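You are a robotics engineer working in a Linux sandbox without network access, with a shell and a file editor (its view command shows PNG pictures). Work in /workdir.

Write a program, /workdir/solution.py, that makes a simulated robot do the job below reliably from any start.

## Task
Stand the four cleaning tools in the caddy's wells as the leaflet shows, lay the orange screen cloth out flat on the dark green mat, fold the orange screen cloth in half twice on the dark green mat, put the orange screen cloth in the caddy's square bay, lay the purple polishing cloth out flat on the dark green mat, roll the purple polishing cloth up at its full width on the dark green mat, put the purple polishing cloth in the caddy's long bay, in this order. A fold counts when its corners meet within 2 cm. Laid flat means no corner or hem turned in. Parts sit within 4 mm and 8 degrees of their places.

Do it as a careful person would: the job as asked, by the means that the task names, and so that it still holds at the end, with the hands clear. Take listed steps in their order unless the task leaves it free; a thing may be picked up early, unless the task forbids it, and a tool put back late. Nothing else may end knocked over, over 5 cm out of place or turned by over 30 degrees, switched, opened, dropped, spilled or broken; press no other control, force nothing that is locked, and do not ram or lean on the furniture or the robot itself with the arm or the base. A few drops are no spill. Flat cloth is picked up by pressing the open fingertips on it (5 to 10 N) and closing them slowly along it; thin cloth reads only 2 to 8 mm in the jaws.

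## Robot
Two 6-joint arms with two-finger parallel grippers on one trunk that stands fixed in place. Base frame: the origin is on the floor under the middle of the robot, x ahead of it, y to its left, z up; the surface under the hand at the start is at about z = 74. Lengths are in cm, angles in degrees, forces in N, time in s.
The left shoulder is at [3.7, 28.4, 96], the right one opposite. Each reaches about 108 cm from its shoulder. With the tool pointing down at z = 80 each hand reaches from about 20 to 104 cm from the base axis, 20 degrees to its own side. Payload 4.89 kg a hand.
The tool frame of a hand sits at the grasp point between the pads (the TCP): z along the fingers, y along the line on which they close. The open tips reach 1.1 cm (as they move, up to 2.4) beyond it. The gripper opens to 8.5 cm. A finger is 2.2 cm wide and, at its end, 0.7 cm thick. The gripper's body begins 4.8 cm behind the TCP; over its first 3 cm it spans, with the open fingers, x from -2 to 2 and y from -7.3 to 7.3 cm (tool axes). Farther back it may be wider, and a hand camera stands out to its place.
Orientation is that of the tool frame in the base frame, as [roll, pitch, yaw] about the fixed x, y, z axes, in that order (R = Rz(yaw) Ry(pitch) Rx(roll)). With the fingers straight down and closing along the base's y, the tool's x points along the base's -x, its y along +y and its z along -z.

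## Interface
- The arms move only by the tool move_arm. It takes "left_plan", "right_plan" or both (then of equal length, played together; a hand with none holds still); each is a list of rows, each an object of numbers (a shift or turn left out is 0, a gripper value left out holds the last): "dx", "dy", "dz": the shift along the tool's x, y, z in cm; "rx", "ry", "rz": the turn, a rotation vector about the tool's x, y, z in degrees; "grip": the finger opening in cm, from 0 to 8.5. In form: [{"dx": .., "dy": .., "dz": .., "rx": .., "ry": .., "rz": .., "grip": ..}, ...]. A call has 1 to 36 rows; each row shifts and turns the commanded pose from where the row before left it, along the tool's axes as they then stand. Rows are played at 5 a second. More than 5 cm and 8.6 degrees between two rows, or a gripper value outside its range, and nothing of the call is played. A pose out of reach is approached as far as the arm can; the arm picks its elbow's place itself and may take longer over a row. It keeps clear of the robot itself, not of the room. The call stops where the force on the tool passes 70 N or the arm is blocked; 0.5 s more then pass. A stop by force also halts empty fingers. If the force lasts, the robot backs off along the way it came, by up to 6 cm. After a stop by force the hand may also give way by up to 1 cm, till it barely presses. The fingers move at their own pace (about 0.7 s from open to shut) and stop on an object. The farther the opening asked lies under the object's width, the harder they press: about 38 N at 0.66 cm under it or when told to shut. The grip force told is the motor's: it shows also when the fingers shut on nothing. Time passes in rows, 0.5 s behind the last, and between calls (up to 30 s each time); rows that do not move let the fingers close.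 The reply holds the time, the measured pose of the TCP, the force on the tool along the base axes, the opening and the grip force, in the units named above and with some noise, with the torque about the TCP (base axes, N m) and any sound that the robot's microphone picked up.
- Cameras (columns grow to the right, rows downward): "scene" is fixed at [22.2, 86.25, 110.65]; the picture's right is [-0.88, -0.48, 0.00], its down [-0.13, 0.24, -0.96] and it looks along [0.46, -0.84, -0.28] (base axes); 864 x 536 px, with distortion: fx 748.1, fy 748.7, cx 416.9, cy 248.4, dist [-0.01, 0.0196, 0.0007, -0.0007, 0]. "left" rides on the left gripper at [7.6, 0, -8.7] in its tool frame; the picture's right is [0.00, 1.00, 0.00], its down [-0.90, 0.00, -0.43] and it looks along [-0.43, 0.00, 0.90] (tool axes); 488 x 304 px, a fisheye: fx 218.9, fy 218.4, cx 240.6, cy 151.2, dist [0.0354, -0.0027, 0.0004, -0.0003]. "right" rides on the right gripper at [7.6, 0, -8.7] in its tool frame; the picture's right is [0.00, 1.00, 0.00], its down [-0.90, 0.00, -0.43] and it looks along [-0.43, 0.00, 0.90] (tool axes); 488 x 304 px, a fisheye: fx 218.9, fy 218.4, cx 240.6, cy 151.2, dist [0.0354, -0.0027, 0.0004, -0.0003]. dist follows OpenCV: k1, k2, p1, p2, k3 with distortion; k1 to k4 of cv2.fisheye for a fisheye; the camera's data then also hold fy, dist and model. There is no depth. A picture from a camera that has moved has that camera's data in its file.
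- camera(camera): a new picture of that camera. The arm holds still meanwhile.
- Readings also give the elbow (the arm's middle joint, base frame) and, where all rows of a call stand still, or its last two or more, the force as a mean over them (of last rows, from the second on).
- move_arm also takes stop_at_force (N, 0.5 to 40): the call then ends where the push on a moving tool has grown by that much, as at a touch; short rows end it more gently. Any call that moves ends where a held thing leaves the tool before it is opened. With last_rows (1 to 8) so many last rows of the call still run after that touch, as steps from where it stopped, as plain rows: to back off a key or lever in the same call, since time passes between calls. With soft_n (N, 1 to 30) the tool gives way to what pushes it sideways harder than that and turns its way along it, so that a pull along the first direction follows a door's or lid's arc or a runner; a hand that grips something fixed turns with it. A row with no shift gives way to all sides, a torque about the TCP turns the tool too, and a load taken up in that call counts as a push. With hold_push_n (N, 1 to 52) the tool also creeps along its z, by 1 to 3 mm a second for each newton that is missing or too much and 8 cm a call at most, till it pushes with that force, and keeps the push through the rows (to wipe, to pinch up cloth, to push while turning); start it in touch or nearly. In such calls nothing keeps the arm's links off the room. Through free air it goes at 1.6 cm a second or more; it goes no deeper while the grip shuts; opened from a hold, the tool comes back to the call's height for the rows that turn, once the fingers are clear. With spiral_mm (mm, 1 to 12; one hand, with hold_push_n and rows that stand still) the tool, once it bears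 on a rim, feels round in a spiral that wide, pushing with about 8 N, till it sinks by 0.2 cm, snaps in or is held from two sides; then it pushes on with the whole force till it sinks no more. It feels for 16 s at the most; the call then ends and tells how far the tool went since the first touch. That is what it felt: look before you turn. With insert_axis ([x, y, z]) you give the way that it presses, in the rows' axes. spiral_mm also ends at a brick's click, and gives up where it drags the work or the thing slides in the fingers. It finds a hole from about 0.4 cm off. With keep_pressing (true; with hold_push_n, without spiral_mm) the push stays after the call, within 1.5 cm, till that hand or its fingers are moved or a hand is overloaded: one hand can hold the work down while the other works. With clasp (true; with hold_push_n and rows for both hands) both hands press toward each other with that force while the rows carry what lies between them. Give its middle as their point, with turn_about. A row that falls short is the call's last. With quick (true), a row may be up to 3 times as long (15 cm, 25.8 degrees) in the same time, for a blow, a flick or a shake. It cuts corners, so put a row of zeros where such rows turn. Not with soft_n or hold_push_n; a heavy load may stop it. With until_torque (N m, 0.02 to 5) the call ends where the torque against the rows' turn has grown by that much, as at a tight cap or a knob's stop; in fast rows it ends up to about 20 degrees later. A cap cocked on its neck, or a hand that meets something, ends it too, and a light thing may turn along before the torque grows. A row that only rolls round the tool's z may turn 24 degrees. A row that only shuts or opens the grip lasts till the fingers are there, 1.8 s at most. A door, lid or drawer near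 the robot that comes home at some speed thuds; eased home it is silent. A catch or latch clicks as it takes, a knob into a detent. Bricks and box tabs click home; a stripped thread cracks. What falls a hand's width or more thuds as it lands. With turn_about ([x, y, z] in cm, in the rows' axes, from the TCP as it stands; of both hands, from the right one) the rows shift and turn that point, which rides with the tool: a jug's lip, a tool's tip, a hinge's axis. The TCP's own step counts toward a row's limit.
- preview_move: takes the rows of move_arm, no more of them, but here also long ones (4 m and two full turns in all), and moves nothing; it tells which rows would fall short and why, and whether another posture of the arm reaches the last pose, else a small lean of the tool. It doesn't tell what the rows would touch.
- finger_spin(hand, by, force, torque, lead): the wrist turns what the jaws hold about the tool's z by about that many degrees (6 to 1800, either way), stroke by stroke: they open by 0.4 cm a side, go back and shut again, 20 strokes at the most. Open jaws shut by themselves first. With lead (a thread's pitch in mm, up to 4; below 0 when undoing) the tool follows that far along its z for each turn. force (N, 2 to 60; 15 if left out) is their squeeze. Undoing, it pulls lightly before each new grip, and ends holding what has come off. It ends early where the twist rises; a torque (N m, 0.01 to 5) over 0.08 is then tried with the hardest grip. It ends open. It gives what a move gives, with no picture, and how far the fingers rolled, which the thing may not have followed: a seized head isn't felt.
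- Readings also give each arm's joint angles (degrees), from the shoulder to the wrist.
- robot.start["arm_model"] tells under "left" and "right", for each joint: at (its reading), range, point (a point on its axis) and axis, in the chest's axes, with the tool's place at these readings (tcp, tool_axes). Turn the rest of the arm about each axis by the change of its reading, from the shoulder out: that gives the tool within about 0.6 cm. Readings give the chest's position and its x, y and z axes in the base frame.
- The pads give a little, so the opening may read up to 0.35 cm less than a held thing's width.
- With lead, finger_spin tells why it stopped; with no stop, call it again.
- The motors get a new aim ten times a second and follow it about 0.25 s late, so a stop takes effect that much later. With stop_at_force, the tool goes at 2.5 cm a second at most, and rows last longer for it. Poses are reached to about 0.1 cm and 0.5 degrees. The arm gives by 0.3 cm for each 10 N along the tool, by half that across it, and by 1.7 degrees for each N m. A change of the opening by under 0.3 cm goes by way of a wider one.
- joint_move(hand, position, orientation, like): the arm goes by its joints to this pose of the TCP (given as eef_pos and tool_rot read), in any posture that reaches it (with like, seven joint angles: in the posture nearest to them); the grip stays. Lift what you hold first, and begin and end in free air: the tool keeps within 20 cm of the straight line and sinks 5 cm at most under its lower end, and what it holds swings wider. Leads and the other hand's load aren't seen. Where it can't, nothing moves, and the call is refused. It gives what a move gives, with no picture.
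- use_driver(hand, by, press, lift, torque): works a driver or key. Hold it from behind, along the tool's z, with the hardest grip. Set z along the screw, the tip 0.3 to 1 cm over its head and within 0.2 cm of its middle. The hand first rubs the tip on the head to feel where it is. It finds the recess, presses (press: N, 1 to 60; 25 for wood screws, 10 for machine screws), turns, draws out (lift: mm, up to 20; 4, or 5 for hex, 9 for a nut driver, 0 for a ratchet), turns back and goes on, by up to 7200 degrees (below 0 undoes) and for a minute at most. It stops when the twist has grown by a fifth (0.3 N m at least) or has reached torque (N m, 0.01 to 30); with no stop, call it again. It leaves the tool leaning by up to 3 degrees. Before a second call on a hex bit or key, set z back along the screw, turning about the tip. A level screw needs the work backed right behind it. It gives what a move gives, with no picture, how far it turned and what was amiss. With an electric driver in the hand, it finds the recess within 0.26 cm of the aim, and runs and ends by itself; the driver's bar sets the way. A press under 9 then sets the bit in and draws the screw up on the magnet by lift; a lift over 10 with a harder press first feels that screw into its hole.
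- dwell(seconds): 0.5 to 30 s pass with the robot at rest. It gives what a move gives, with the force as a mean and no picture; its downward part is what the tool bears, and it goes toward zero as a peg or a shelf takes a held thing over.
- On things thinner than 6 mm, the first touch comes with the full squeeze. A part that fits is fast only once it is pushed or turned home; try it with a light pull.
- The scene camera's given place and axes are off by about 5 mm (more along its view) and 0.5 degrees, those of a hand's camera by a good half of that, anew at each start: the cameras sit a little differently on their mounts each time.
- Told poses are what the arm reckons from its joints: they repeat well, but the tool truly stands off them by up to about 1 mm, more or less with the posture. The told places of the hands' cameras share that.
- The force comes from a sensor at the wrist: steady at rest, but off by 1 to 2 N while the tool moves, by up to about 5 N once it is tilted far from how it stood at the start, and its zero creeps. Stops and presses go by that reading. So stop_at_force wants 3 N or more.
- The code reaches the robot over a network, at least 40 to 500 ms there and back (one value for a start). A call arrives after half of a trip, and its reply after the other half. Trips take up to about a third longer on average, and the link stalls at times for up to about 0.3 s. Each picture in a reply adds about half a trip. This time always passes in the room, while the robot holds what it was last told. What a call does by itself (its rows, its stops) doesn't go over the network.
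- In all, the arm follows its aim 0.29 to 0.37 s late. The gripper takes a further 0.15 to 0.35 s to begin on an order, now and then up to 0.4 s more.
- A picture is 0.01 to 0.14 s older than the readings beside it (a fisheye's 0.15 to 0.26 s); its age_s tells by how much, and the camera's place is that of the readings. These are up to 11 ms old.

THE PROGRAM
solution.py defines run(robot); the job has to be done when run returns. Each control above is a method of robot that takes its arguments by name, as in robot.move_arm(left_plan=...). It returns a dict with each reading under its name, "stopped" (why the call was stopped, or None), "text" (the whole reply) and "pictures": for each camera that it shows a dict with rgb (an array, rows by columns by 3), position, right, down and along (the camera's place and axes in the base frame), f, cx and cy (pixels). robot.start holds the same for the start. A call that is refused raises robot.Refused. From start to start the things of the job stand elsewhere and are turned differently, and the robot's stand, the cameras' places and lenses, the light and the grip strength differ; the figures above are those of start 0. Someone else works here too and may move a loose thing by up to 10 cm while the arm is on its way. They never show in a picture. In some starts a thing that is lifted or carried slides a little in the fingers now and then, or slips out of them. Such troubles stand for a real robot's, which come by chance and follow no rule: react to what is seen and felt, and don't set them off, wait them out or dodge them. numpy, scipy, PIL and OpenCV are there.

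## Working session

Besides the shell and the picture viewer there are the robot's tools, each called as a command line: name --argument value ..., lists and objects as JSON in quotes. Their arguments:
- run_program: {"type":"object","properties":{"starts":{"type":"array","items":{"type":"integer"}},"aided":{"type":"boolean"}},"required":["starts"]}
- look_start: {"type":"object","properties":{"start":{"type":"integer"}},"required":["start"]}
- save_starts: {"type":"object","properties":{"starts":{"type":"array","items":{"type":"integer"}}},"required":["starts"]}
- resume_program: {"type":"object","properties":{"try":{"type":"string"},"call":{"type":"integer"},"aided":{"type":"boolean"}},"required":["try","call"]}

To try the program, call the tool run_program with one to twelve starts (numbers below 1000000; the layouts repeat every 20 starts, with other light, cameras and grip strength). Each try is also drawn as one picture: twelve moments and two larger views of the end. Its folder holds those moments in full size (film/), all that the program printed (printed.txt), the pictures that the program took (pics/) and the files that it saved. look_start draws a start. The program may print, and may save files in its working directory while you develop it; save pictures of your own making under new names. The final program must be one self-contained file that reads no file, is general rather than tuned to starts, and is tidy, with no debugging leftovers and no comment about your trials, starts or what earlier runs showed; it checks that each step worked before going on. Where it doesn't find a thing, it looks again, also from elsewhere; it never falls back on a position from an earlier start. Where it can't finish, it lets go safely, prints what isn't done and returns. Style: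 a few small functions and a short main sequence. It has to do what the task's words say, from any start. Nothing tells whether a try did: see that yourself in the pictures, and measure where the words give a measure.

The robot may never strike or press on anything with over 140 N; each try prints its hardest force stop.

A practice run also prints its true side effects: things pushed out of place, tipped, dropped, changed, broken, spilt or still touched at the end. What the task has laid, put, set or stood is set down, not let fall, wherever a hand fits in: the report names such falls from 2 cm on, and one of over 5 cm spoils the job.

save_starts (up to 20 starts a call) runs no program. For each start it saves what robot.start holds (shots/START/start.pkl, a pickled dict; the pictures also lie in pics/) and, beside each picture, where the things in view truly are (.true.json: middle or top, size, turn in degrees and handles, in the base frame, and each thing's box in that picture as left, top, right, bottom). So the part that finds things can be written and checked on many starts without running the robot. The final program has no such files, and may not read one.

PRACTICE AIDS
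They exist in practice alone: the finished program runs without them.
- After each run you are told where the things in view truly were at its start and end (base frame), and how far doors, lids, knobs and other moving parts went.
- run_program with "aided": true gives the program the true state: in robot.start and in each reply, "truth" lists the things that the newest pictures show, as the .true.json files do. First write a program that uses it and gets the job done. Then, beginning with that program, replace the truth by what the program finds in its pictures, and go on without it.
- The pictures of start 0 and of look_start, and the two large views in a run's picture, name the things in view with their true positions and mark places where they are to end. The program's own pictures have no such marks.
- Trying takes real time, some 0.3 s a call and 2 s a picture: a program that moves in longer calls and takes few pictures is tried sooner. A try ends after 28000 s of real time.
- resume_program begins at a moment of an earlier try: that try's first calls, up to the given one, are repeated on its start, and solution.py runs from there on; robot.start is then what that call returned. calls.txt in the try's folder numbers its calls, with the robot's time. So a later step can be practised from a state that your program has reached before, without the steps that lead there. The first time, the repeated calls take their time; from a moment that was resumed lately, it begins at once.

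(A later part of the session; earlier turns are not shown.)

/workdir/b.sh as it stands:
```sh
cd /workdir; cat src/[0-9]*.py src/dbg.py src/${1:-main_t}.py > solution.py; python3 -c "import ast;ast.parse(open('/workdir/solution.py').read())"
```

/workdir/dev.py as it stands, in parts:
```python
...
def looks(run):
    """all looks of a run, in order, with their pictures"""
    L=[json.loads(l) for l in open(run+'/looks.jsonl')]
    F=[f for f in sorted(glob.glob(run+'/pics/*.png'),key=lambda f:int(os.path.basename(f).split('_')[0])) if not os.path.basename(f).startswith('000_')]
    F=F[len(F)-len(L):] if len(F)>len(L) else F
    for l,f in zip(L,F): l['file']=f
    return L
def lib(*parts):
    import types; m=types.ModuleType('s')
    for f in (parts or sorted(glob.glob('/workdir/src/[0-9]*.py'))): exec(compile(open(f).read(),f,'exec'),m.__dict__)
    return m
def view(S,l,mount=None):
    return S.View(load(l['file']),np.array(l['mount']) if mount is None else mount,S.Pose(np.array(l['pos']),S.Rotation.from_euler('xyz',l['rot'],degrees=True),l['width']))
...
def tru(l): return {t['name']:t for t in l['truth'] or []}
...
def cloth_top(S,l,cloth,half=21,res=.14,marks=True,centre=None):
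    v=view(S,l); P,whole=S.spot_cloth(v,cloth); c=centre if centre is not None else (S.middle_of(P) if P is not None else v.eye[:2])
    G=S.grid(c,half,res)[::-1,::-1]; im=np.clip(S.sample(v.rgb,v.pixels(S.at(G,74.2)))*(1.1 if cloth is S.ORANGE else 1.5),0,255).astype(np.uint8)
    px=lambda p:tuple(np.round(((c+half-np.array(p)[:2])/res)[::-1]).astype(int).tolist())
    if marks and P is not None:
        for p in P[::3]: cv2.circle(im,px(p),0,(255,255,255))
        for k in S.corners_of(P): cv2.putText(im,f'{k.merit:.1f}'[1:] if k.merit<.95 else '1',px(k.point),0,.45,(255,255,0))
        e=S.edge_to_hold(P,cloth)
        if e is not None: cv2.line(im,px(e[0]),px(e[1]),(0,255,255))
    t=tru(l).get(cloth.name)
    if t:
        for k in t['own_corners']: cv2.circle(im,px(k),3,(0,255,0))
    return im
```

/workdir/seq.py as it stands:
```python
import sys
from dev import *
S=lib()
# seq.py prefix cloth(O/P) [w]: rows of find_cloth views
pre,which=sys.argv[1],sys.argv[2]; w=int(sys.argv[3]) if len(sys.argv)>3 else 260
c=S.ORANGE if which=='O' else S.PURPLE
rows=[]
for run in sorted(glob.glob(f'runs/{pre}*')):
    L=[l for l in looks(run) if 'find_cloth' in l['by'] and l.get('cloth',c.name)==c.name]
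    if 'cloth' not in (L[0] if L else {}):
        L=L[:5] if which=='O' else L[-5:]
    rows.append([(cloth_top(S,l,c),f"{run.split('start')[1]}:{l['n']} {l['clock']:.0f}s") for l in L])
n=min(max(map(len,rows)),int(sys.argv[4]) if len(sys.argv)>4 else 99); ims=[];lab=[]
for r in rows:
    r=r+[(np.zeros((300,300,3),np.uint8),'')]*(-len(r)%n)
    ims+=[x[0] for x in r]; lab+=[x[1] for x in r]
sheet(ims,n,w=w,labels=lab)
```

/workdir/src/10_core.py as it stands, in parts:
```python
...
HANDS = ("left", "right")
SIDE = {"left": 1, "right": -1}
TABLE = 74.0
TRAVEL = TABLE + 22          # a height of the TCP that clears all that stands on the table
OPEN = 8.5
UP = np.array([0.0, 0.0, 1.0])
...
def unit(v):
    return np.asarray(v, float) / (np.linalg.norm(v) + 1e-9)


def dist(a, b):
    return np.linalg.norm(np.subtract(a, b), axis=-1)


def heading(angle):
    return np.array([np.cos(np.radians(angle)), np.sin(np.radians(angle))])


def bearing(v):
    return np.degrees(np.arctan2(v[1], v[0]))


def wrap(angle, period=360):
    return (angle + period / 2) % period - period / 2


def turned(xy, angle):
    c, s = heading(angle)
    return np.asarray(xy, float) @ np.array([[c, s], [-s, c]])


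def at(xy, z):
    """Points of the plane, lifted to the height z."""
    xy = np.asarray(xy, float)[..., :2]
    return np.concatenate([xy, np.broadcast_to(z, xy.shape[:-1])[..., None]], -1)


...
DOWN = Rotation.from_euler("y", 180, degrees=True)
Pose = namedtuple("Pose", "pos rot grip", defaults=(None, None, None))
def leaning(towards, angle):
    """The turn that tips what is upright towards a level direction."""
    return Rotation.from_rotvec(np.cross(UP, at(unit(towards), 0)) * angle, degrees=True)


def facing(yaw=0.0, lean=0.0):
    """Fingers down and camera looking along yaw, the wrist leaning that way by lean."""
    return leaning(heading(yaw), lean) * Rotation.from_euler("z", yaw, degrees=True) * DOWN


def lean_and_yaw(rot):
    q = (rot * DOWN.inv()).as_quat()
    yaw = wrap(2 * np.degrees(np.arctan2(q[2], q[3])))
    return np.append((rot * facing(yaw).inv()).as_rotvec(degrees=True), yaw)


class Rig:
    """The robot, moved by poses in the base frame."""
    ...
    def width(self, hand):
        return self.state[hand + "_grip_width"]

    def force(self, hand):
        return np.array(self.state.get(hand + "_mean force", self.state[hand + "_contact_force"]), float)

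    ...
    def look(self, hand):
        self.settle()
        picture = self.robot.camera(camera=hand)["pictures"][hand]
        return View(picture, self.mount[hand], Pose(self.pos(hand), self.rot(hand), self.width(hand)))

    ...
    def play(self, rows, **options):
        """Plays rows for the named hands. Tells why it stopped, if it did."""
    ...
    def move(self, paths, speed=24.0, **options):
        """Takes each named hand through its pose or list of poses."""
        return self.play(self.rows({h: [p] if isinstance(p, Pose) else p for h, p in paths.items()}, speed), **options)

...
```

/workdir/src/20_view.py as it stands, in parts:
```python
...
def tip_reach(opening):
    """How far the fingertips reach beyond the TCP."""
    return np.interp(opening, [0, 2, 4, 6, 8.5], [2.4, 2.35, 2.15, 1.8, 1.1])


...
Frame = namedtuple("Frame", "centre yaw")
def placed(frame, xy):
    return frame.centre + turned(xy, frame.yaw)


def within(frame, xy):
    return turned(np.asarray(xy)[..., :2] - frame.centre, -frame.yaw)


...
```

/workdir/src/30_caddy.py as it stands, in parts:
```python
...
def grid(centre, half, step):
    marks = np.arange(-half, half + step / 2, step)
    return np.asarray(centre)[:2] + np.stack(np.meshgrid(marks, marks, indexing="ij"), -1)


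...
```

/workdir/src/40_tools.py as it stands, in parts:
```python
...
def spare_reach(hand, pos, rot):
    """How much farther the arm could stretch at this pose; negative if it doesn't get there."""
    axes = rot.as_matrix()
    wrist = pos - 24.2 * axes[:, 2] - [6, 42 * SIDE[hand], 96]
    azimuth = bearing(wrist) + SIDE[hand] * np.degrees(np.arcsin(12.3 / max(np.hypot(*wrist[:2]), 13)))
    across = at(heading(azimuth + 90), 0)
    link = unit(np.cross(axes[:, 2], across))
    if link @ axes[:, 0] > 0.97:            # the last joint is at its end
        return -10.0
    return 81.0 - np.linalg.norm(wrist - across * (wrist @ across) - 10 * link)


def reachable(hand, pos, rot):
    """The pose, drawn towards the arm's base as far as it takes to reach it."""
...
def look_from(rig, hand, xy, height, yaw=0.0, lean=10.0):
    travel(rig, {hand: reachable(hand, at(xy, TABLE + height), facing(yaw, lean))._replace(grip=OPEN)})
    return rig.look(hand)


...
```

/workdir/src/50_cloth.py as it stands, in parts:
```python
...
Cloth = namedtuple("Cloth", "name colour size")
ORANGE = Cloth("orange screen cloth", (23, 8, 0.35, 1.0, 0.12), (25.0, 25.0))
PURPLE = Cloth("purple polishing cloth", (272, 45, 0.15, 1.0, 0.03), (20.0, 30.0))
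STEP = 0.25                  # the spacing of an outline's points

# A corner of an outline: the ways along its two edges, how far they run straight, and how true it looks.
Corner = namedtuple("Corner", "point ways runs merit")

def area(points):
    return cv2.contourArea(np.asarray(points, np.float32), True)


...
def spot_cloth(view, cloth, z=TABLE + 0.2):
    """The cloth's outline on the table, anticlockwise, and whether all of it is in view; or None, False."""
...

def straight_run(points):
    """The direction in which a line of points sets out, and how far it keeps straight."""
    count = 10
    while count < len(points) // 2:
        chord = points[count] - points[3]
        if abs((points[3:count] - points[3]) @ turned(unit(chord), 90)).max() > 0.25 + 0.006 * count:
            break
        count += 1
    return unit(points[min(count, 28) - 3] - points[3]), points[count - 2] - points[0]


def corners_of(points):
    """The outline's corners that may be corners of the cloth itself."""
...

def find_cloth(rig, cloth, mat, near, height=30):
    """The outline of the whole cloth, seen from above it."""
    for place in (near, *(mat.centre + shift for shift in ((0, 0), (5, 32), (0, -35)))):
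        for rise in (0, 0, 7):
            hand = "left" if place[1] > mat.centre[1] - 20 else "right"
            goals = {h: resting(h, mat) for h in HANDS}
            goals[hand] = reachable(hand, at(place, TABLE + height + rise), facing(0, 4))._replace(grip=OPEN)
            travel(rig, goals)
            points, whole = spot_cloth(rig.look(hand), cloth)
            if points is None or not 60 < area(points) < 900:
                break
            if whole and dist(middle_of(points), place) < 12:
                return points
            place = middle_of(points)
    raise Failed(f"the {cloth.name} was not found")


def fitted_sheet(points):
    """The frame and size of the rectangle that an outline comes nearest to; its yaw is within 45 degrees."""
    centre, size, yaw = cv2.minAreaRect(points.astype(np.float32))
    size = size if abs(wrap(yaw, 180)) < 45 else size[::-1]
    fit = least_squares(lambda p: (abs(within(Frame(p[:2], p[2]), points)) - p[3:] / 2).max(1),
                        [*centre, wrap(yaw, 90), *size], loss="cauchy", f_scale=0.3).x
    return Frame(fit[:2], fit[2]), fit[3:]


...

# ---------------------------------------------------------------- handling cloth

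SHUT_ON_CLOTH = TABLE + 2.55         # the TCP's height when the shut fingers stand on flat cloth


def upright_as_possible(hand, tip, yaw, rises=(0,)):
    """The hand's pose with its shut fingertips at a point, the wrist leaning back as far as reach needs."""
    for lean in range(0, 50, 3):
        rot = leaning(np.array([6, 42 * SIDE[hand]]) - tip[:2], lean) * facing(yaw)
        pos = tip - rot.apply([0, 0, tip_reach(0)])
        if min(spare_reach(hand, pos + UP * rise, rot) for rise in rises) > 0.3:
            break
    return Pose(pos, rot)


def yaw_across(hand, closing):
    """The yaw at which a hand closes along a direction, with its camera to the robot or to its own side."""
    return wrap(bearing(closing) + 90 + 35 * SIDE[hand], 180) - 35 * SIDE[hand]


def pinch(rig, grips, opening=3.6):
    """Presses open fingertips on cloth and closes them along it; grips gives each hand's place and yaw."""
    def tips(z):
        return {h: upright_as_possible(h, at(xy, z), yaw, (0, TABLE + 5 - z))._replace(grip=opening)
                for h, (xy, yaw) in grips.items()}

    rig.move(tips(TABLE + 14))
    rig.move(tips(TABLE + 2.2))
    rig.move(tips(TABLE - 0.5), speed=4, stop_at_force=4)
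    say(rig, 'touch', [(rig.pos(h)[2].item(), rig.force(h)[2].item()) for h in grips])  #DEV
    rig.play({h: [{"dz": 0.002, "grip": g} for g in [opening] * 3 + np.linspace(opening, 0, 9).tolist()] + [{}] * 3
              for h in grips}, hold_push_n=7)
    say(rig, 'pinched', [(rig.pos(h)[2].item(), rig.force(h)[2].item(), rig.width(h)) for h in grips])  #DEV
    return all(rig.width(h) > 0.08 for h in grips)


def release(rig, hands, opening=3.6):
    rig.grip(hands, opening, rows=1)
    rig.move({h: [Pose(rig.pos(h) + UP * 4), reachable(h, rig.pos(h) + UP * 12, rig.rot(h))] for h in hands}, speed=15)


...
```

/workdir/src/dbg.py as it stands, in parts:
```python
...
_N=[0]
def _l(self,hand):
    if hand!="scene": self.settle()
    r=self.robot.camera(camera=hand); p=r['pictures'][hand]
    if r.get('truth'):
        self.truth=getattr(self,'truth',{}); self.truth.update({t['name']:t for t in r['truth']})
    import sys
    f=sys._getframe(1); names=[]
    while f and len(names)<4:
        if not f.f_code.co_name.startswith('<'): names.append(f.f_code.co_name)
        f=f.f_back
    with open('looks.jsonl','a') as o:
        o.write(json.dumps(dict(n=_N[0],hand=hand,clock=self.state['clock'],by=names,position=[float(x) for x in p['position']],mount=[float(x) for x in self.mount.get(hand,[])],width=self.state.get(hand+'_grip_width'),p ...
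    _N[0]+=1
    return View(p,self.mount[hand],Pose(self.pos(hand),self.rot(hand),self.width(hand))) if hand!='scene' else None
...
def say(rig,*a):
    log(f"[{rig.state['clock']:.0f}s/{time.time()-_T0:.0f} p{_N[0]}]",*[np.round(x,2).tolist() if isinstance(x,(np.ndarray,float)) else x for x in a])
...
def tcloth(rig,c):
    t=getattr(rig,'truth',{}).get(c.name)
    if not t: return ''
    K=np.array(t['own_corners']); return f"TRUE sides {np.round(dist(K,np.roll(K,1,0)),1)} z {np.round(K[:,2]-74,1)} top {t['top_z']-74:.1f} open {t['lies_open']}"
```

```bash
cd /workdir && python3 - <<'E'
s=open('src/50_cloth.py').read()
s=s.replace('(25.0, 25.0))','(27.0, 27.0))').replace('(20.0, 30.0))','(35.0, 25.0))')
a=s.index('# A corner of an outline'); b=s.index('def area(')
s=s[:a]+'\n'+s[b:]
a=s.index('def straight_run'); b=s.index('def find_cloth')
s=s[:a]+s[b:]
s=s[:s.index('def fitted_sheet')]
s=s.replace("            points, whole = spot_cloth(rig.look(hand), cloth)\n","            rig.cloth = cloth.name  #DEV\n            points, whole = spot_cloth(rig.look(hand), cloth)\n")
s+='''ROUND = np.array([(1, -1), (1, 1), (-1, 1), (-1, -1)])        # a rectangle's corners, anticlockwise


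def spread_corners(points, size):
    """Where the corners of a sheet of that size would lie if all that is turned in were opened out."""
    def fit(frame):
        outside = (abs(within(frame, points)) - half).max(1)
        return np.sum(np.exp(-(outside / 0.5) ** 2) - np.clip(outside - 0.6, 0, 2))

    half, frames = np.divide(size, 2), []
    for yaw in np.arange(-45, 135, 0.75):
        local = turned(points, -yaw)
        low, high = np.percentile(local, [3, 97], axis=0)
        slack = half - (high - low) / 2
        frames += [Frame(turned((low + high) / 2 + slack * shift, yaw), yaw) for shift in grid((0, 0), 1, 1).reshape(-1, 2)]
    return placed(max(frames, key=fit), ROUND * half)


def gaps(points, places):
    return dist(np.asarray(places)[..., None, :], points).min(-1)


def nearest(points, place):
    return points[np.argmin(dist(points, place))]


'''
open('src/50_cloth.py','w').write(s)
open('src/60_flat.py','w').write('''# ---------------------------------------------------------------- handling cloth

Grip = namedtuple("Grip", "place yaw")
PINCH = 3.6                  # the opening with which flat cloth is pinched up


def tips_at(hand, tip, yaw):
    """The pose with the shut fingertips at a point; the wrist leans off the other arm, and back if reach needs it."""
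    for lean in range(0, 56, 2):
        rot = leaning(np.subtract(BASE[hand], tip[:2]), lean) * facing(yaw, 12 * SIDE[hand] * heading(yaw)[1])
        pos = tip - rot.apply([0, 0, tip_reach(0)])
        if spare_reach(hand, pos, rot) > 0.5:
            break
    return Pose(pos, rot)


def fingertip(rig, hand):
    return rig.pos(hand) + rig.rot(hand).apply([0, 0, tip_reach(0)])


def holds(rig, hands):
    return all(0.08 < rig.width(hand) < 3 for hand in hands)


def carry(rig, stations, speed=20.0):
    """Takes the fingertips through stations of each hand's point and yaw. Tells whether the cloth is still held."""
    paths = {h: [tips_at(h, *station[h]) for station in stations] for h in stations[0]}
    return not rig.move(paths, speed) and holds(rig, paths)


def raised(grips, height):
    return {h: Grip(at(grip.place, TABLE + height), grip.yaw) for h, grip in grips.items()}


def press_fingers(rig, hands, openings, force, lag=0):
    """Moves the fingers along the cloth. Of two hands, the inner fingers stay put, so neither pulls on the other."""
    rows = {}
    for hand, other in zip(hands, hands[::-1]):
        outwards = rig.rot(hand).inv().apply(unit(fingertip(rig, hand) - fingertip(rig, other)))[1]
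        grips = np.pad(openings, 3, "edge")
        steps = np.roll(np.diff(grips, prepend=grips[0]), lag) * outwards / 2
        rows[hand] = [{"dy": float(dy), "dz": 0.002, "grip": float(grip)} for dy, grip in zip(steps, grips)]
    rig.play(rows, hold_push_n=force)


def pinch(rig, grips, opening=PINCH):
    """Presses the open fingertips on the cloth and shuts them along it. Tells whether each hand has cloth."""
    def poses(height):
        return {h: tips_at(h, *grip)._replace(grip=opening) for h, grip in raised(grips, height).items()}

    if rig.move({h: [poses(15)[h], poses(1.5)[h]] for h in grips}):
        return False
    rig.move(poses(-0.6), speed=2.5, stop_at_force=3)
    press_fingers(rig, list(grips), np.linspace(opening, 0, 10), 7, lag=1)
    say(rig, 'pinched', [(rig.pos(h)[2].item(), rig.force(h).tolist(), rig.width(h)) for h in grips])  #DEV
    return holds(rig, grips)


def lift_off(rig, hands):
    rig.move({h: [reachable(h, rig.pos(h) + UP * rise, rig.rot(h)) for rise in (3, 12)] for h in hands}, speed=15)


def put_down(rig, hands):
    """Lowers whatever the hands still hold to the table and lets go of it."""
    holding_hands = [h for h in hands if holds(rig, [h]) and fingertip(rig, h)[2] > TABLE + 4]
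    say(rig, 'put_down', [(fingertip(rig, h).round(1).tolist(), rig.width(h)) for h in hands])  #DEV
    if holding_hands:
        carry(rig, [{h: Grip(at(fingertip(rig, h), TABLE + 4), lean_and_yaw(rig.rot(h))[3]) for h in holding_hands}])
    rig.grip(hands, 5, rows=1)
    lift_off(rig, hands)


# ---------------------------------------------------------------- laying cloth out flat

def tip_grip(points, tip):
    """The left hand's grip across a bit of cloth that sticks out."""
    inward = unit(points[dist(points, tip) < 5].mean(0) - tip)
    return Grip(tip + inward * 2.6, wrap(bearing(inward) + 30, 180) - 30), inward


def trail(rig, points, tip, way, mat):
    """Lifts the cloth by a tip with the left hand and trails it down along a way of places by the mat and heights."""
    grip, inward = tip_grip(points, tip)
    yaw = np.clip(grip.yaw + wrap(bearing(np.subtract(way[0], way[-1])) - bearing(inward)), -135, 135)
    up = [{"left": Grip(at(grip.place + inward * 4, TABLE + 14), grip.yaw)}]
    return pinch(rig, {"left": grip}) and carry(rig, up + [{"left": Grip(at(mat.centre, TABLE) + p, yaw)} for p in way])


def shake_out(rig, points, cloth, mat):
    """Hangs the cloth from an outlying bit and trails it to the right: what comes down first, at the left, is a corner."""
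    tip = max(points[::3], key=lambda p: dist(p, points.mean(0)) + min(spare_reach("left", at(p, TABLE + 6), DOWN), 0))
    hang = np.hypot(*cloth.size) + 1
    trail(rig, points, tip, [(-7, 25, hang + 3), (-7, 40, hang), (-4, -17, 1)], mat)
    put_down(rig, ["left"])


def open_out(rig, points, cloth, mat):
    """Trails the cloth by its left corner, takes the widest point in the other hand and lays it down between the two."""
    hang = np.hypot(*cloth.size) - 2
    way = [(-4, -5, hang + 4), (-4, -22, hang + 2), (-3, -9, hang - 4), (-2, hang - 14, 1.5)]
    if trail(rig, points, points[np.argmax(points[:, 1])], way, mat):
        held = Grip(fingertip(rig, "left")[:2], lean_and_yaw(rig.rot("left"))[3])
        points, _ = spot_cloth(look_from(rig, "right", mat.centre - [2, 2], 26, 0, 4), cloth)
        if points is not None and dist(points, held.place).max() > 22:
            wide = points[dist(points, held.place) > min(cloth.size) - 5]
            off = wrap(bearing((wide - held.place).T) - bearing(wide.mean(0) - held.place))
            side = np.sign(off.max() + off.min() + 4)
            corner = wide[np.argmax(side * off + 0.5 * dist(wide, held.place))]
            inward = unit(points[dist(points, corner) < 5].mean(0) - corner)
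            grip = Grip(corner + inward * 2.2, wrap(bearing(inward), 180))
            say(rig, 'wide', corner, tcloth(rig, cloth))  #DEV
            if pinch(rig, {"right": grip}):
                return lay_down(rig, {"left": held, "right": grip}, side, cloth, mat)
    put_down(rig, HANDS)


def edge_grips(ends, along=2.7, inward=1.4):
    """Both hands' grips near the ends of an edge, which is given anticlockwise."""
    way = unit(ends[1] - ends[0])
    places = ends + np.outer([along, -along], way) + turned(way, 90) * inward
    if way[1] > -0.3:
        places = places[::-1]
    return {h: Grip(place, wrap(bearing(places[0] - places[1]) - 90)) for h, place in zip(HANDS, places)}


def abreast(grips, middle, height, span, turn=1.0):
    """A station with both grips turned, wholly or in part, to lie side by side."""
    yaw = wrap(bearing(grips["left"].place - grips["right"].place) - 90)
    return {h: Grip(at(middle + heading(yaw * (1 - turn) + 90) * SIDE[h] * span / 2, TABLE + height), grip.yaw - yaw * turn)
            for h, grip in grips.items()}


def lay_down(rig, grips, forward, cloth, mat):
    """Lifts the cloth in both hands, draws it taut and trails it onto the mat, away from the robot or towards it."""
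    (left, _), (right, _) = grips.values()
    span, top, aloft = dist(*(fingertip(rig, h) for h in HANDS)) - 1.5, cloth.size[0] + 3, mat.centre - [6, 0]
    if not carry(rig, [abreast(grips, (left + right) / 2 * (1 - s) + aloft * s, 6 + (top - 6) * s ** 0.5, span, s)
                       for s in (0, 0.25, 0.5, 0.75, 1)]):
        return put_down(rig, HANDS)
    rig.move({h: Pose(rig.pos(h) + [0, SIDE[h] * 6, 0]) for h in HANDS}, speed=1.2, stop_at_force=2.5)
    say(rig, 'taut', span + 1.5, dist(*(fingertip(rig, h) for h in HANDS)), [(rig.force(h)[1].item(), rig.width(h)) for h in HANDS])  #DEV
    span = dist(*(fingertip(rig, h) for h in HANDS)) - 0.3
    rig.look('scene')  #DEV
    hang = cloth.size[0 if span < np.mean(cloth.size) - 6 else 1] - 1.4
    end = hang / 2 - 0.7
    way = [(end - hang - 8, hang + 2), (end - hang + 2, hang - 4), (end - 6, 3.5), (end - 1.5, 0.6), (end, 0.25)]
    if not carry(rig, [abreast(grips, mat.centre + [x * forward, 0], height, span) for x, height in way], speed=14):
        return put_down(rig, HANDS)
    press_fingers(rig, HANDS, np.linspace(0, PINCH, 9), 4, lag=2)
    say(rig, 'spread', [(rig.pos(h)[2].item(), rig.force(h).tolist(), rig.width(h)) for h in grips])  #DEV
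    lift_off(rig, HANDS)


def hem_to_hold(points, corners, trailed):
    """The ends of the best stretch of the cloth's own edge, and its merit; the side that was trailed last is likeliest."""
    options = []
    for a, b in zip(corners, np.roll(corners, -1, 0)):
        side = np.linspace(a, b, 60)
        shown = side[gaps(points, side) < 1.0]
        if len(shown) > 25:
            ends = np.array([nearest(points, p) for p in shown[[0, -1]]])
            true_corners = np.sort(np.exp(-(gaps(points, [a, b]) / 2.5) ** 2))
            reach = min(spare_reach(h, at(g.place, TABLE + 3), facing(g.yaw)) for h, g in edge_grips(ends).items())
            merit = (true_corners @ (1, 1.5) + len(shown) / 60 + 0.25 * turned(unit(b - a), -90) @ trailed
                     + 0.4 * (dist(a, b) < dist(corners[0], corners[2]) * 0.72) + min(reach, 0) / 20)
            options.append((merit, ends))
    return max(options, key=lambda option: option[0], default=(0, None))


def lay_flat(rig, cloth, mat, near, rounds=8):
    shaken, trailed = False, np.zeros(2)
    for _ in range(rounds):
        points = find_cloth(rig, cloth, mat, near)
        near, corners = mat.centre, spread_corners(points, cloth.size)
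        share = area(points) / np.prod(cloth.size)
        merit, ends = hem_to_hold(points, corners, trailed)
        say(rig, cloth.name[:6], gaps(points, corners), float(share), float(merit), tcloth(rig, cloth))  #DEV
        if gaps(points, corners).max() < 1.2 and share > 0.93 and np.ptp(points[:, 0]) > cloth.size[0] - 2:
            return points
        if share > 0.6 and merit > 1.8:
            grips = edge_grips(ends)
            forward = np.sign((ends[1] - ends[0]) @ (grips["left"].place - grips["right"].place))
            say(rig, 'edge', ends, forward)  #DEV
            lay_down(rig, grips, forward, cloth, mat) if pinch(rig, grips) else put_down(rig, HANDS)
            shaken, trailed = False, np.array([-forward, 0])
        else:
            (open_out if shaken else shake_out)(rig, points, cloth, mat)
            shaken, trailed = not shaken, np.zeros(2)
    return find_cloth(rig, cloth, mat, near)


''')
s=open('src/10_core.py').read()
s=s.replace('TABLE = 74.0\n','BASE = {"left": (6.0, 42.0), "right": (6.0, -42.0)}      # where each arm\'s first axis stands\nTABLE = 74.0\n')
open('src/10_core.py','w').write(s)
s=open('src/40_tools.py').read()
s=s.replace('[6, 42 * SIDE[hand], 96]','at(BASE[hand], 96)').replace('[6, 42 * SIDE[hand]]','BASE[hand]')
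open('src/40_tools.py','w').write(s)
s=open('src/dbg.py').read()
s=s.replace("dict(n=_N[0],","dict(n=_N[0],cloth=getattr(self,'cloth',''),")
s=s.replace("""f"TRUE sides {np.round(dist(K,np.roll(K,1,0)),1)} z {np.round(K[:,2]-74,1)} top""","""f"T {np.round(dist(K,np.roll(K,1,0)),1)} top""")
open('src/dbg.py','w').write(s)
s=open('dev.py').read()
a=s.index("        for k in S.corners_of(P)"); b=s.index("    t=tru(l).get(cloth.name)")
s=s[:a]+'''        if S.area(P)>.6*np.prod(cloth.size):
            K=S.spread_corners(P,cloth.size); cv2.polylines(im,[np.array([px(k) for k in K])],True,(255,255,0))
'''+s[b:]
open('dev.py','w').write(s)
s=open('seq.py').read()
s=s.replace("if 'find_cloth' in l['by'] and","if l['hand']!='scene' and {'find_cloth','open_out'}&set(l['by']) and")
open('seq.py','w').write(s)
E
grep -n "def grid" -A5 src/30_caddy.py; sh b.sh; cat > fake.py <<'E'
"""kinematic stand-in for the robot: checks that rows are legal and code runs"""
import numpy as np
from scipy.spatial.transform import Rotation as R
class Fake:
    class Refused(Exception): pass
    def __init__(s):
        s.p={'left':np.array([60,19,103.]),'right':np.array([53,-17,103.])}; s.r={h:R.from_euler('y',180,degrees=True) for h in s.p}; s.g={h:8.5 for h in s.p}; s.t=0; s.start=s.st(); s.trace=[]
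    def st(s):
        d=dict(clock=s.t,stopped=None,text='clock')
        for h in s.p: d.update({h+'_eef_pos':s.p[h].tolist(),h+'_tool_rot':s.r[h].as_euler('xyz',degrees=True).tolist(),h+'_grip_width':max(s.g[h],.24),h+'_grip_force':0,h+'_contact_force':[0,0,0]})
        return d
    def dwell(s,seconds): s.t+=seconds; return s.st()
    def move_arm(s,left_plan=None,right_plan=None,**o):
        if left_plan and right_plan: assert len(left_plan)==len(right_plan)
        for h,P in (('left',left_plan),('right',right_plan)):
            for r in P or []:
                d=np.array([r.get(k,0) for k in('dx','dy','dz')]); w=np.array([r.get(k,0) for k in('rx','ry','rz')],float)
                q=3 if o.get('quick') else 1
                assert np.linalg.norm(d)<=5*q and np.linalg.norm(w)<=8.6*q and 0<=r.get('grip',0)<=8.5,(r,)
                assert all(type(x) in (int,float) for x in r.values()),r
                s.p[h]=s.p[h]+s.r[h].apply(d); s.r[h]=s.r[h]*R.from_rotvec(w,degrees=True); s.g[h]=r.get('grip',s.g[h]); s.trace.append((h,s.p[h],s.r[h],s.g[h]))
        s.t+=len(left_plan or right_plan)/5+.7
        return s.st()
E
cat > t1.py <<'E'
from dev import *
from fake import Fake
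import time
S=lib(*sorted(glob.glob('src/[0-9]*.py')),'src/dbg.py'); S.log=print
L=looks('runs/008_start8'); mat=S.Frame(np.array([59.8,7]),0)
rig=S.Rig(Fake()); it=iter([35,36,36,40,40,40])
S.Rig.look=lambda self,h: None if h=='scene' else view(S,L[next(it)])
t=time.time(); S.lay_flat(rig,S.ORANGE,mat,mat.centre+[-7,30],3); print(time.time()-t)
print(min(S.spare_reach(h,p,r) for h,p,r,g in rig.robot.trace))
E
python3 t1.py | cut -c1-200
```

```text
47:def grid(centre, half, step):
48-    marks = np.arange(-half, half + step / 2, step)
49-    return np.asarray(centre)[:2] + np.stack(np.meshgrid(marks, marks, indexing="ij"), -1)
50-
51-
52-def rim_marks():
[2s/0 p0] orange [19.72, 14.52, 0.52, 13.21] 0.21 0.0 
[11s/0 p0] pinched [(75.71668342261698, [0.0, 0.0, 0.0], 0.24)]
[22s/0 p0] put_down [([55.8, -10.0, 75.0], 0.24)]
[29s/1 p0] orange [9.99, 3.14, 15.39, 0.24] 0.36 0.0 
[38s/1 p0] pinched [(75.71838267763303, [0.0, 0.0, 0.0], 0.24)]
[48s/1 p0] wide [62.06, 7.58] 
[56s/1 p0] pinched [(75.76574840195703, [0.0, 0.0, 0.0], 0.24)]
[65s/1 p0] taut 23.08 33.58 [(0.0, 0.24), (0.0, 0.24)]
[74s/1 p0] spread [(76.57448710152336, [0.0, 0.0, 0.0], 3.6), (76.60838770524784, [0.0, 0.0, 0.0], 3.6)]
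[80s/1 p0] orange [7.59, 4.32, 1.3, 1.3] 0.73 3.27 
[80s/1 p0] edge [[49.37, -2.38], [73.4, -7.42]] 1.0
[90s/1 p0] pinched [(75.71843185227497, [0.0, 0.0, 0.0], 0.24), (75.71843185227497, [0.0, 0.0, 0.0], 0.24)]
[100s/1 p0] taut 15.56 26.06 [(0.0, 0.24), (0.0, 0.24)]
[109s/1 p0] spread [(76.62000000000008, [0.0, 0.0, 0.0], 3.6), (76.62000000000008, [0.0, 0.0, 0.0], 3.6)]
0.9733343124389648
7.5099682092856455
```

```bash
cd /workdir && sed -i 's/np.mean(cloth.size) - 6/np.mean(cloth.size) - 8/' src/60_flat.py && sed -i 's/rounds=8/rounds=6/' src/60_flat.py && sh b.sh
```

```text
(no output)
```

run_program --starts '[0,4,8,10,13]' --aided true

```text
start 0: the program crashed; ended at 429 s after 203 calls; force stops 0; side effects: none; picture: runs/010_start0/film.png
truly, at the start (base frame, cm): cleaning caddy middle [68.2, -45.0, 75.7], turned 48.0 degrees; swab tube middle [59.6, -15.4, 78.2], turned -163.0 degrees; screen cleaner bottle middle [75.0, 1.6, 80.2], turned -169.0 degrees; keyboard brush middle [66.7, -21.4, 80.0], turned -119.0 degrees; air blower middle [75.6, -7.4, 80.3], turned 142.0 degrees; orange screen cloth middle [55.5, 38.3, 75.9], its own corners [[58.2, 39.1, 74.1], [61.3, 30.7, 74.1], [55.3, 28.0, 77.8], [46.9, 48.0, 74.2]], 31% lying open; dark green mat top [64.8, 2.0, 74.0], turned -90.0 degrees; caddy's square bay top [70.1, -52.5, 74.4], turned 48.0 degrees; purple polishing cloth middle [86.5, 33.8, 75.8], its own corners [[82.1, 31.4, 74.1], [86.7, 22.9, 74.1], [93.9, 29.3, 74.3], [84.5, 34.3, 78.7]], 28% lying open
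truly, at the end (base frame, cm): cleaning caddy middle [68.2, -45.0, 75.7], turned 48.0 degrees; swab tube middle [60.0, -46.1, 78.6], turned -163.0 degrees; screen cleaner bottle middle [52.3, -44.2, 80.6], turned -169.0 degrees; keyboard brush middle [65.4, -40.0, 80.4], turned -118.0 degrees; air blower middle [58.1, -38.7, 80.7], turned 133.0 degrees; orange screen cloth middle [65.2, 2.0, 74.2], its own corners [[78.5, -11.4, 74.3], [52.7, -10.4, 75.1], [51.9, 15.1, 74.1], [78.4, 15.2, 74.1]], 96% lying open; dark green mat top [64.8, 2.0, 74.0], turned -90.0 degrees; caddy's square bay top [70.1, -52.5, 74.4], turned 48.0 degrees; purple polishing cloth middle [86.5, 33.8, 75.8], its own corners [[82.1, 31.4, 74.1], [86.7, 22.9, 74.1], [93.9, 29.3, 74.3], [84.5, 34.3, 78.7]], 28% lying open; caddy's long bay top [74.0, -38.6, 74.4], turned 48.0 degrees
Traceback (most recent call last):
  File "solution.py", line 1166, in run
    pinch(rig,{'right':(c,0)},6)
    ~~~~~^^^^^^^^^^^^^^^^^^^^^^^
  File "solution.py", line 973, in pinch
    if rig.move({h: [poses(15)[h], poses(1.5)[h]] for h in grips}):
                     ~~~~~^^^^
  File "solution.py", line 971, in poses
    return {h: tips_at(h, *grip)._replace(grip=opening) for h, grip in raised(grips, height).items()}
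                                                                       ~~~~~~^^^^^^^^^^^^^^^
  File "solution.py", line 954, in raised
    return {h: Grip(at(grip.place, TABLE + height), grip.yaw) for h, grip in grips.items()}
                       ^^^^^^^^^^
AttributeError: 'tuple' object has no attribute 'place'

start 4: the program crashed; ended at 425 s after 195 calls; force stops 0; side effects: none; picture: runs/010_start4/film.png
truly, at the start (base frame, cm): cleaning caddy middle [78.3, -47.0, 75.7], turned 3.0 degrees; swab tube middle [59.9, -19.0, 78.2], turned -124.0 degrees; screen cleaner bottle middle [65.7, -10.1, 80.2], turned -139.0 degrees; keyboard brush middle [60.9, -28.4, 80.0], turned -51.0 degrees; air blower middle [78.0, -5.3, 80.3], turned -49.0 degrees; orange screen cloth middle [64.0, 30.2, 76.1], its own corners [[66.3, 29.8, 74.1], [65.4, 21.4, 74.1], [64.4, 19.7, 74.1], [57.3, 38.8, 74.1]], 26% lying open; dark green mat top [69.8, -3.0, 74.0], turned -90.0 degrees; caddy's square bay top [74.5, -53.6, 74.4], turned 3.0 degrees; purple polishing cloth middle [85.0, 31.0, 75.8], its own corners [[81.0, 29.3, 74.1], [84.3, 19.6, 74.1], [89.9, 25.6, 76.0], [88.1, 40.0, 74.1]], 29% lying open; caddy's long bay top [87.1, -46.5, 74.4], turned 3.0 degrees
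truly, at the end (base frame, cm): cleaning caddy middle [78.3, -47.0, 75.7], turned 3.0 degrees; swab tube middle [71.8, -42.0, 78.6], turned -124.0 degrees; screen cleaner bottle middle [67.7, -35.2, 80.6], turned -138.0 degrees; keyboard brush middle [80.0, -41.5, 80.4], turned -51.0 degrees; air blower middle [75.6, -35.3, 80.7], turned -50.0 degrees; orange screen cloth middle [69.0, -1.8, 74.5], its own corners [[56.9, -15.2, 74.2], [55.5, 8.0, 74.1], [80.0, 10.6, 74.1], [82.0, -13.1, 75.1]], 87% lying open; dark green mat top [69.8, -3.0, 74.0], turned -90.0 degrees; caddy's square bay top [74.5, -53.6, 74.4], turned 3.0 degrees; purple polishing cloth middle [85.0, 31.0, 75.8], its own corners [[81.0, 29.3, 74.1], [84.3, 19.6, 74.1], [89.9, 25.6, 76.0], [88.1, 40.0, 74.1]], 29% lying open; caddy's long bay top [87.1, -46.5, 74.4], turned 3.0 degrees
Traceback (most recent call last):
  File "solution.py", line 1166, in run
    pinch(rig,{'right':(c,0)},6)
    ~~~~~^^^^^^^^^^^^^^^^^^^^^^^
  File "solution.py", line 973, in pinch
    if rig.move({h: [poses(15)[h], poses(1.5)[h]] for h in grips}):
                     ~~~~~^^^^
  File "solution.py", line 971, in poses
    return {h: tips_at(h, *grip)._replace(grip=opening) for h, grip in raised(grips, height).items()}
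                                                                       ~~~~~~^^^^^^^^^^^^^^^
  File "solution.py", line 954, in raised
    return {h: Grip(at(grip.place, TABLE + height), grip.yaw) for h, grip in grips.items()}
                       ^^^^^^^^^^
AttributeError: 'tuple' object has no attribute 'place'

start 8: the program crashed; ended at 478 s after 201 calls; force stops 0; side effects: none; picture: runs/010_start8/film.png
truly, at the start (base frame, cm): cleaning caddy middle [62.7, -36.7, 75.7], turned -172.0 degrees; swab tube middle [76.2, -16.3, 78.2], turned -56.0 degrees; screen cleaner bottle middle [64.4, 6.5, 80.2], turned 0.0 degrees; keyboard brush middle [62.3, -14.1, 80.0], turned -79.0 degrees; air blower middle [47.6, -10.6, 80.3], turned -88.0 degrees; orange screen cloth middle [55.4, 34.0, 76.3], its own corners [[57.3, 34.7, 74.1], [61.0, 27.7, 74.1], [52.3, 24.3, 74.1], [53.4, 41.4, 74.1]], 22% lying open; dark green mat top [59.8, 7.0, 74.0], turned -90.0 degrees; caddy's square bay top [66.0, -29.8, 74.4], turned -172.0 degrees; purple polishing cloth middle [78.5, 41.3, 75.8], its own corners [[74.4, 37.8, 74.1], [80.7, 29.9, 74.3], [85.7, 36.6, 74.3], [78.2, 52.3, 74.1]], 31% lying open; caddy's long bay top [54.0, -37.9, 74.4], turned -172.0 degrees; leaflet middle [93.1, -23.1, 87.3], turned -81.0 degrees
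truly, at the end (base frame, cm): cleaning caddy middle [62.4, -36.4, 75.7], turned -172.0 degrees; swab tube middle [69.4, -40.9, 78.6], turned -60.0 degrees; screen cleaner bottle middle [74.0, -47.3, 80.6], turned 0.0 degrees; keyboard brush middle [61.1, -42.0, 80.4], turned -79.0 degrees; air blower middle [66.0, -47.8, 80.7], turned -88.0 degrees; orange screen cloth middle [60.6, 6.3, 74.4], its own corners [[73.4, 16.0, 74.1], [73.4, -6.2, 74.1], [47.8, -7.0, 74.1], [49.2, 17.3, 74.1]], 88% lying open; dark green mat top [59.8, 7.0, 74.0], turned -90.0 degrees; caddy's square bay top [65.7, -29.5, 74.4], turned -172.0 degrees; purple polishing cloth middle [78.5, 41.3, 75.8], its own corners [[74.4, 37.8, 74.1], [80.7, 29.9, 74.3], [85.7, 36.6, 74.3], [78.2, 52.3, 74.1]], 31% lying open; caddy's long bay top [53.7, -37.6, 74.4], turned -172.0 degrees
Traceback (most recent call last):
  File "solution.py", line 1166, in run
    pinch(rig,{'right':(c,0)},6)
    ~~~~~^^^^^^^^^^^^^^^^^^^^^^^
  File "solution.py", line 973, in pinch
    if rig.move({h: [poses(15)[h], poses(1.5)[h]] for h in grips}):
                     ~~~~~^^^^
  File "solution.py", line 971, in poses
    return {h: tips_at(h, *grip)._replace(grip=opening) for h, grip in raised(grips, height).items()}
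                                                                       ~~~~~~^^^^^^^^^^^^^^^
  File "solution.py", line 954, in raised
    return {h: Grip(at(grip.place, TABLE + height), grip.yaw) for h, grip in grips.items()}
                       ^^^^^^^^^^
AttributeError: 'tuple' object has no attribute 'place'

start 10: the program crashed; ended at 415 s after 200 calls; force stops 0; side effects: none; picture: runs/010_start10/film.png
truly, at the start (base frame, cm): cleaning caddy middle [77.5, -52.0, 75.7], turned 75.0 degrees; swab tube middle [74.0, -17.6, 78.2], turned 89.0 degrees; screen cleaner bottle middle [67.9, -13.0, 80.2], turned -8.0 degrees; keyboard brush middle [74.0, -29.0, 80.0], turned -90.0 degrees; air blower middle [83.9, -13.8, 80.3], turned 35.0 degrees; orange screen cloth middle [63.6, 32.0, 76.2], its own corners [[64.7, 33.2, 74.1], [67.5, 25.5, 74.1], [67.2, 22.1, 77.2], [54.8, 38.3, 74.1]], 24% lying open; dark green mat top [69.8, -3.0, 74.0], turned -90.0 degrees; caddy's square bay top [82.6, -57.7, 74.4], turned 75.0 degrees; purple polishing cloth middle [84.3, 31.5, 75.6], its own corners [[77.8, 29.9, 74.1], [80.9, 20.4, 76.2], [88.5, 22.2, 74.3], [94.4, 39.7, 74.1]], 36% lying open; caddy's long bay top [79.8, -43.6, 74.4], turned 75.0 degrees
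truly, at the end (base frame, cm): cleaning caddy middle [77.5, -52.2, 75.7], turned 75.0 degrees; swab tube middle [70.6, -56.9, 78.6], turned 89.0 degrees; screen cleaner bottle middle [62.8, -58.6, 80.6], turned -8.0 degrees; keyboard brush middle [72.7, -48.9, 80.4], turned -90.0 degrees; air blower middle [65.6, -51.1, 80.7], turned 45.0 degrees; orange screen cloth middle [69.0, -3.8, 74.4], its own corners [[55.9, 9.3, 74.1], [79.2, 8.7, 74.1], [81.5, -15.2, 74.3], [58.2, -14.9, 74.6]], 85% lying open; dark green mat top [69.8, -3.0, 74.0], turned -90.0 degrees; caddy's square bay top [82.5, -58.0, 74.4], turned 75.0 degrees; purple polishing cloth middle [84.3, 31.5, 75.6], its own corners [[77.8, 29.9, 74.1], [80.9, 20.4, 76.2], [88.5, 22.2, 74.3], [94.4, 39.7, 74.1]], 36% lying open; caddy's long bay top [79.8, -43.8, 74.4], turned 75.0 degrees
Traceback (most recent call last):
  File "solution.py", line 1166, in run
    pinch(rig,{'right':(c,0)},6)
    ~~~~~^^^^^^^^^^^^^^^^^^^^^^^
  File "solution.py", line 973, in pinch
    if rig.move({h: [poses(15)[h], poses(1.5)[h]] for h in grips}):
                     ~~~~~^^^^
  File "solution.py", line 971, in poses
    return {h: tips_at(h, *grip)._replace(grip=opening) for h, grip in raised(grips, height).items()}
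                                                                       ~~~~~~^^^^^^^^^^^^^^^
  File "solution.py", line 954, in raised
    return {h: Grip(at(grip.place, TABLE + height), grip.yaw) for h, grip in grips.items()}
                       ^^^^^^^^^^
AttributeError: 'tuple' object has no attribute 'place'

start 13: the program crashed; ended at 509 s after 226 calls; force stops 0; side effects: none; picture: runs/010_start13/film.png
truly, at the start (base frame, cm): cleaning caddy middle [70.4, -39.9, 75.7], turned 13.0 degrees; swab tube middle [55.9, -5.5, 78.2], turned 91.0 degrees; screen cleaner bottle middle [84.0, -12.9, 80.2], turned 78.0 degrees; keyboard brush middle [61.2, -18.4, 80.0], turned -108.0 degrees; air blower middle [75.2, -10.1, 80.3], turned 107.0 degrees; orange screen cloth middle [61.7, 40.3, 76.2], its own corners [[64.0, 40.3, 74.1], [62.0, 31.5, 74.1], [59.5, 32.8, 74.6], [56.0, 49.4, 74.1]], 19% lying open; dark green mat top [69.8, 7.0, 74.0], turned -90.0 degrees; caddy's square bay top [67.7, -47.1, 74.4], turned 13.0 degrees; purple polishing cloth middle [86.2, 35.0, 75.9], its own corners [[81.6, 34.4, 74.1], [85.8, 25.0, 74.1], [93.4, 28.2, 74.1], [87.1, 35.3, 81.4]], 29% lying open; caddy's long bay top [78.9, -38.0, 74.4], turned 13.0 degrees
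truly, at the end (base frame, cm): cleaning caddy middle [70.4, -39.9, 75.7], turned 13.0 degrees; swab tube middle [63.1, -35.9, 78.6], turned 98.0 degrees; screen cleaner bottle middle [57.9, -29.9, 80.6], turned 81.0 degrees; keyboard brush middle [71.1, -34.3, 80.4], turned -108.0 degrees; air blower middle [65.8, -28.8, 80.7], turned 57.0 degrees; orange screen cloth middle [76.6, 5.4, 74.6], its own corners [[75.5, 0.9, 75.6], [84.3, 21.3, 74.1], [61.5, 11.6, 74.1], [73.5, -7.4, 74.1]], 68% lying open; dark green mat top [69.8, 7.0, 74.0], turned -90.0 degrees; caddy's square bay top [67.7, -47.1, 74.4], turned 13.0 degrees; purple polishing cloth middle [86.2, 35.0, 75.9], its own corners [[81.6, 34.4, 74.1], [85.8, 25.0, 74.1], [93.4, 28.2, 74.1], [87.1, 35.3, 81.4]], 29% lying open; caddy's long bay top [78.9, -38.0, 74.4], turned 13.0 degrees
Traceback (most recent call last):
  File "solution.py", line 1166, in run
    pinch(rig,{'right':(c,0)},6)
    ~~~~~^^^^^^^^^^^^^^^^^^^^^^^
  File "solution.py", line 973, in pinch
    if rig.move({h: [poses(15)[h], poses(1.5)[h]] for h in grips}):
                     ~~~~~^^^^
  File "solution.py", line 971, in poses
    return {h: tips_at(h, *grip)._replace(grip=opening) for h, grip in raised(grips, height).items()}
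                                                                       ~~~~~~^^^^^^^^^^^^^^^
  File "solution.py", line 954, in raised
    return {h: Grip(at(grip.place, TABLE + height), grip.yaw) for h, grip in grips.items()}
                       ^^^^^^^^^^
AttributeError: 'tuple' object has no attribute 'place'
```

```bash
cd /workdir; for d in runs/010*; do echo $d; tail -n 3 $d/printed.txt; sed -n '/TOOLS done/,$p' $d/log.txt | grep -E "STOP|TXT"| cut -c1-170 | head -6; done; python3 seq.py 010 O 200 8; cp v/a.png v/b.png; python3 seq.py 010 P 200 8
```

```text
runs/010_start0
    return {h: Grip(at(grip.place, TABLE + height), grip.yaw) for h, grip in grips.items()}
                       ^^^^^^^^^^
AttributeError: 'tuple' object has no attribute 'place'
   STOP 212.7 stopped in row 17 (left hand): the held thing left the tool; the commanded pose is now the measured one
runs/010_start10
    return {h: Grip(at(grip.place, TABLE + height), grip.yaw) for h, grip in grips.items()}
                       ^^^^^^^^^^
AttributeError: 'tuple' object has no attribute 'place'
runs/010_start13
    return {h: Grip(at(grip.place, TABLE + height), grip.yaw) for h, grip in grips.items()}
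                       ^^^^^^^^^^
AttributeError: 'tuple' object has no attribute 'place'
runs/010_start4
    return {h: Grip(at(grip.place, TABLE + height), grip.yaw) for h, grip in grips.items()}
                       ^^^^^^^^^^
AttributeError: 'tuple' object has no attribute 'place'
   TXT 273.1 left hand out of reach, approached as far as the arm can: row 1 (row 1: the arm would meet the other arm; short by 1.9 cm and 1.0 degrees)
   TXT 273.1 right hand out of reach, approached as far as the arm can: row 1 (row 1: the arm would meet the other arm; short by 1.0 cm and 0.0 degrees)
   TXT 277.0 right hand out of reach, approached as far as the arm can: row 6 (row 6: the arm would meet the other arm; short by 1.2 cm and 2.0 degrees)
runs/010_start8
    return {h: Grip(at(grip.place, TABLE + height), grip.yaw) for h, grip in grips.items()}
                       ^^^^^^^^^^
AttributeError: 'tuple' object has no attribute 'place'Traceback (most recent call last):
  File "/workdir/seq.py", line 15, in <module>
    r=r+[(np.zeros((300,300,3),np.uint8),'')]*(-len(r)%n)
                                               ~~~~~~~^~
ZeroDivisionError: integer modulo by zero
```

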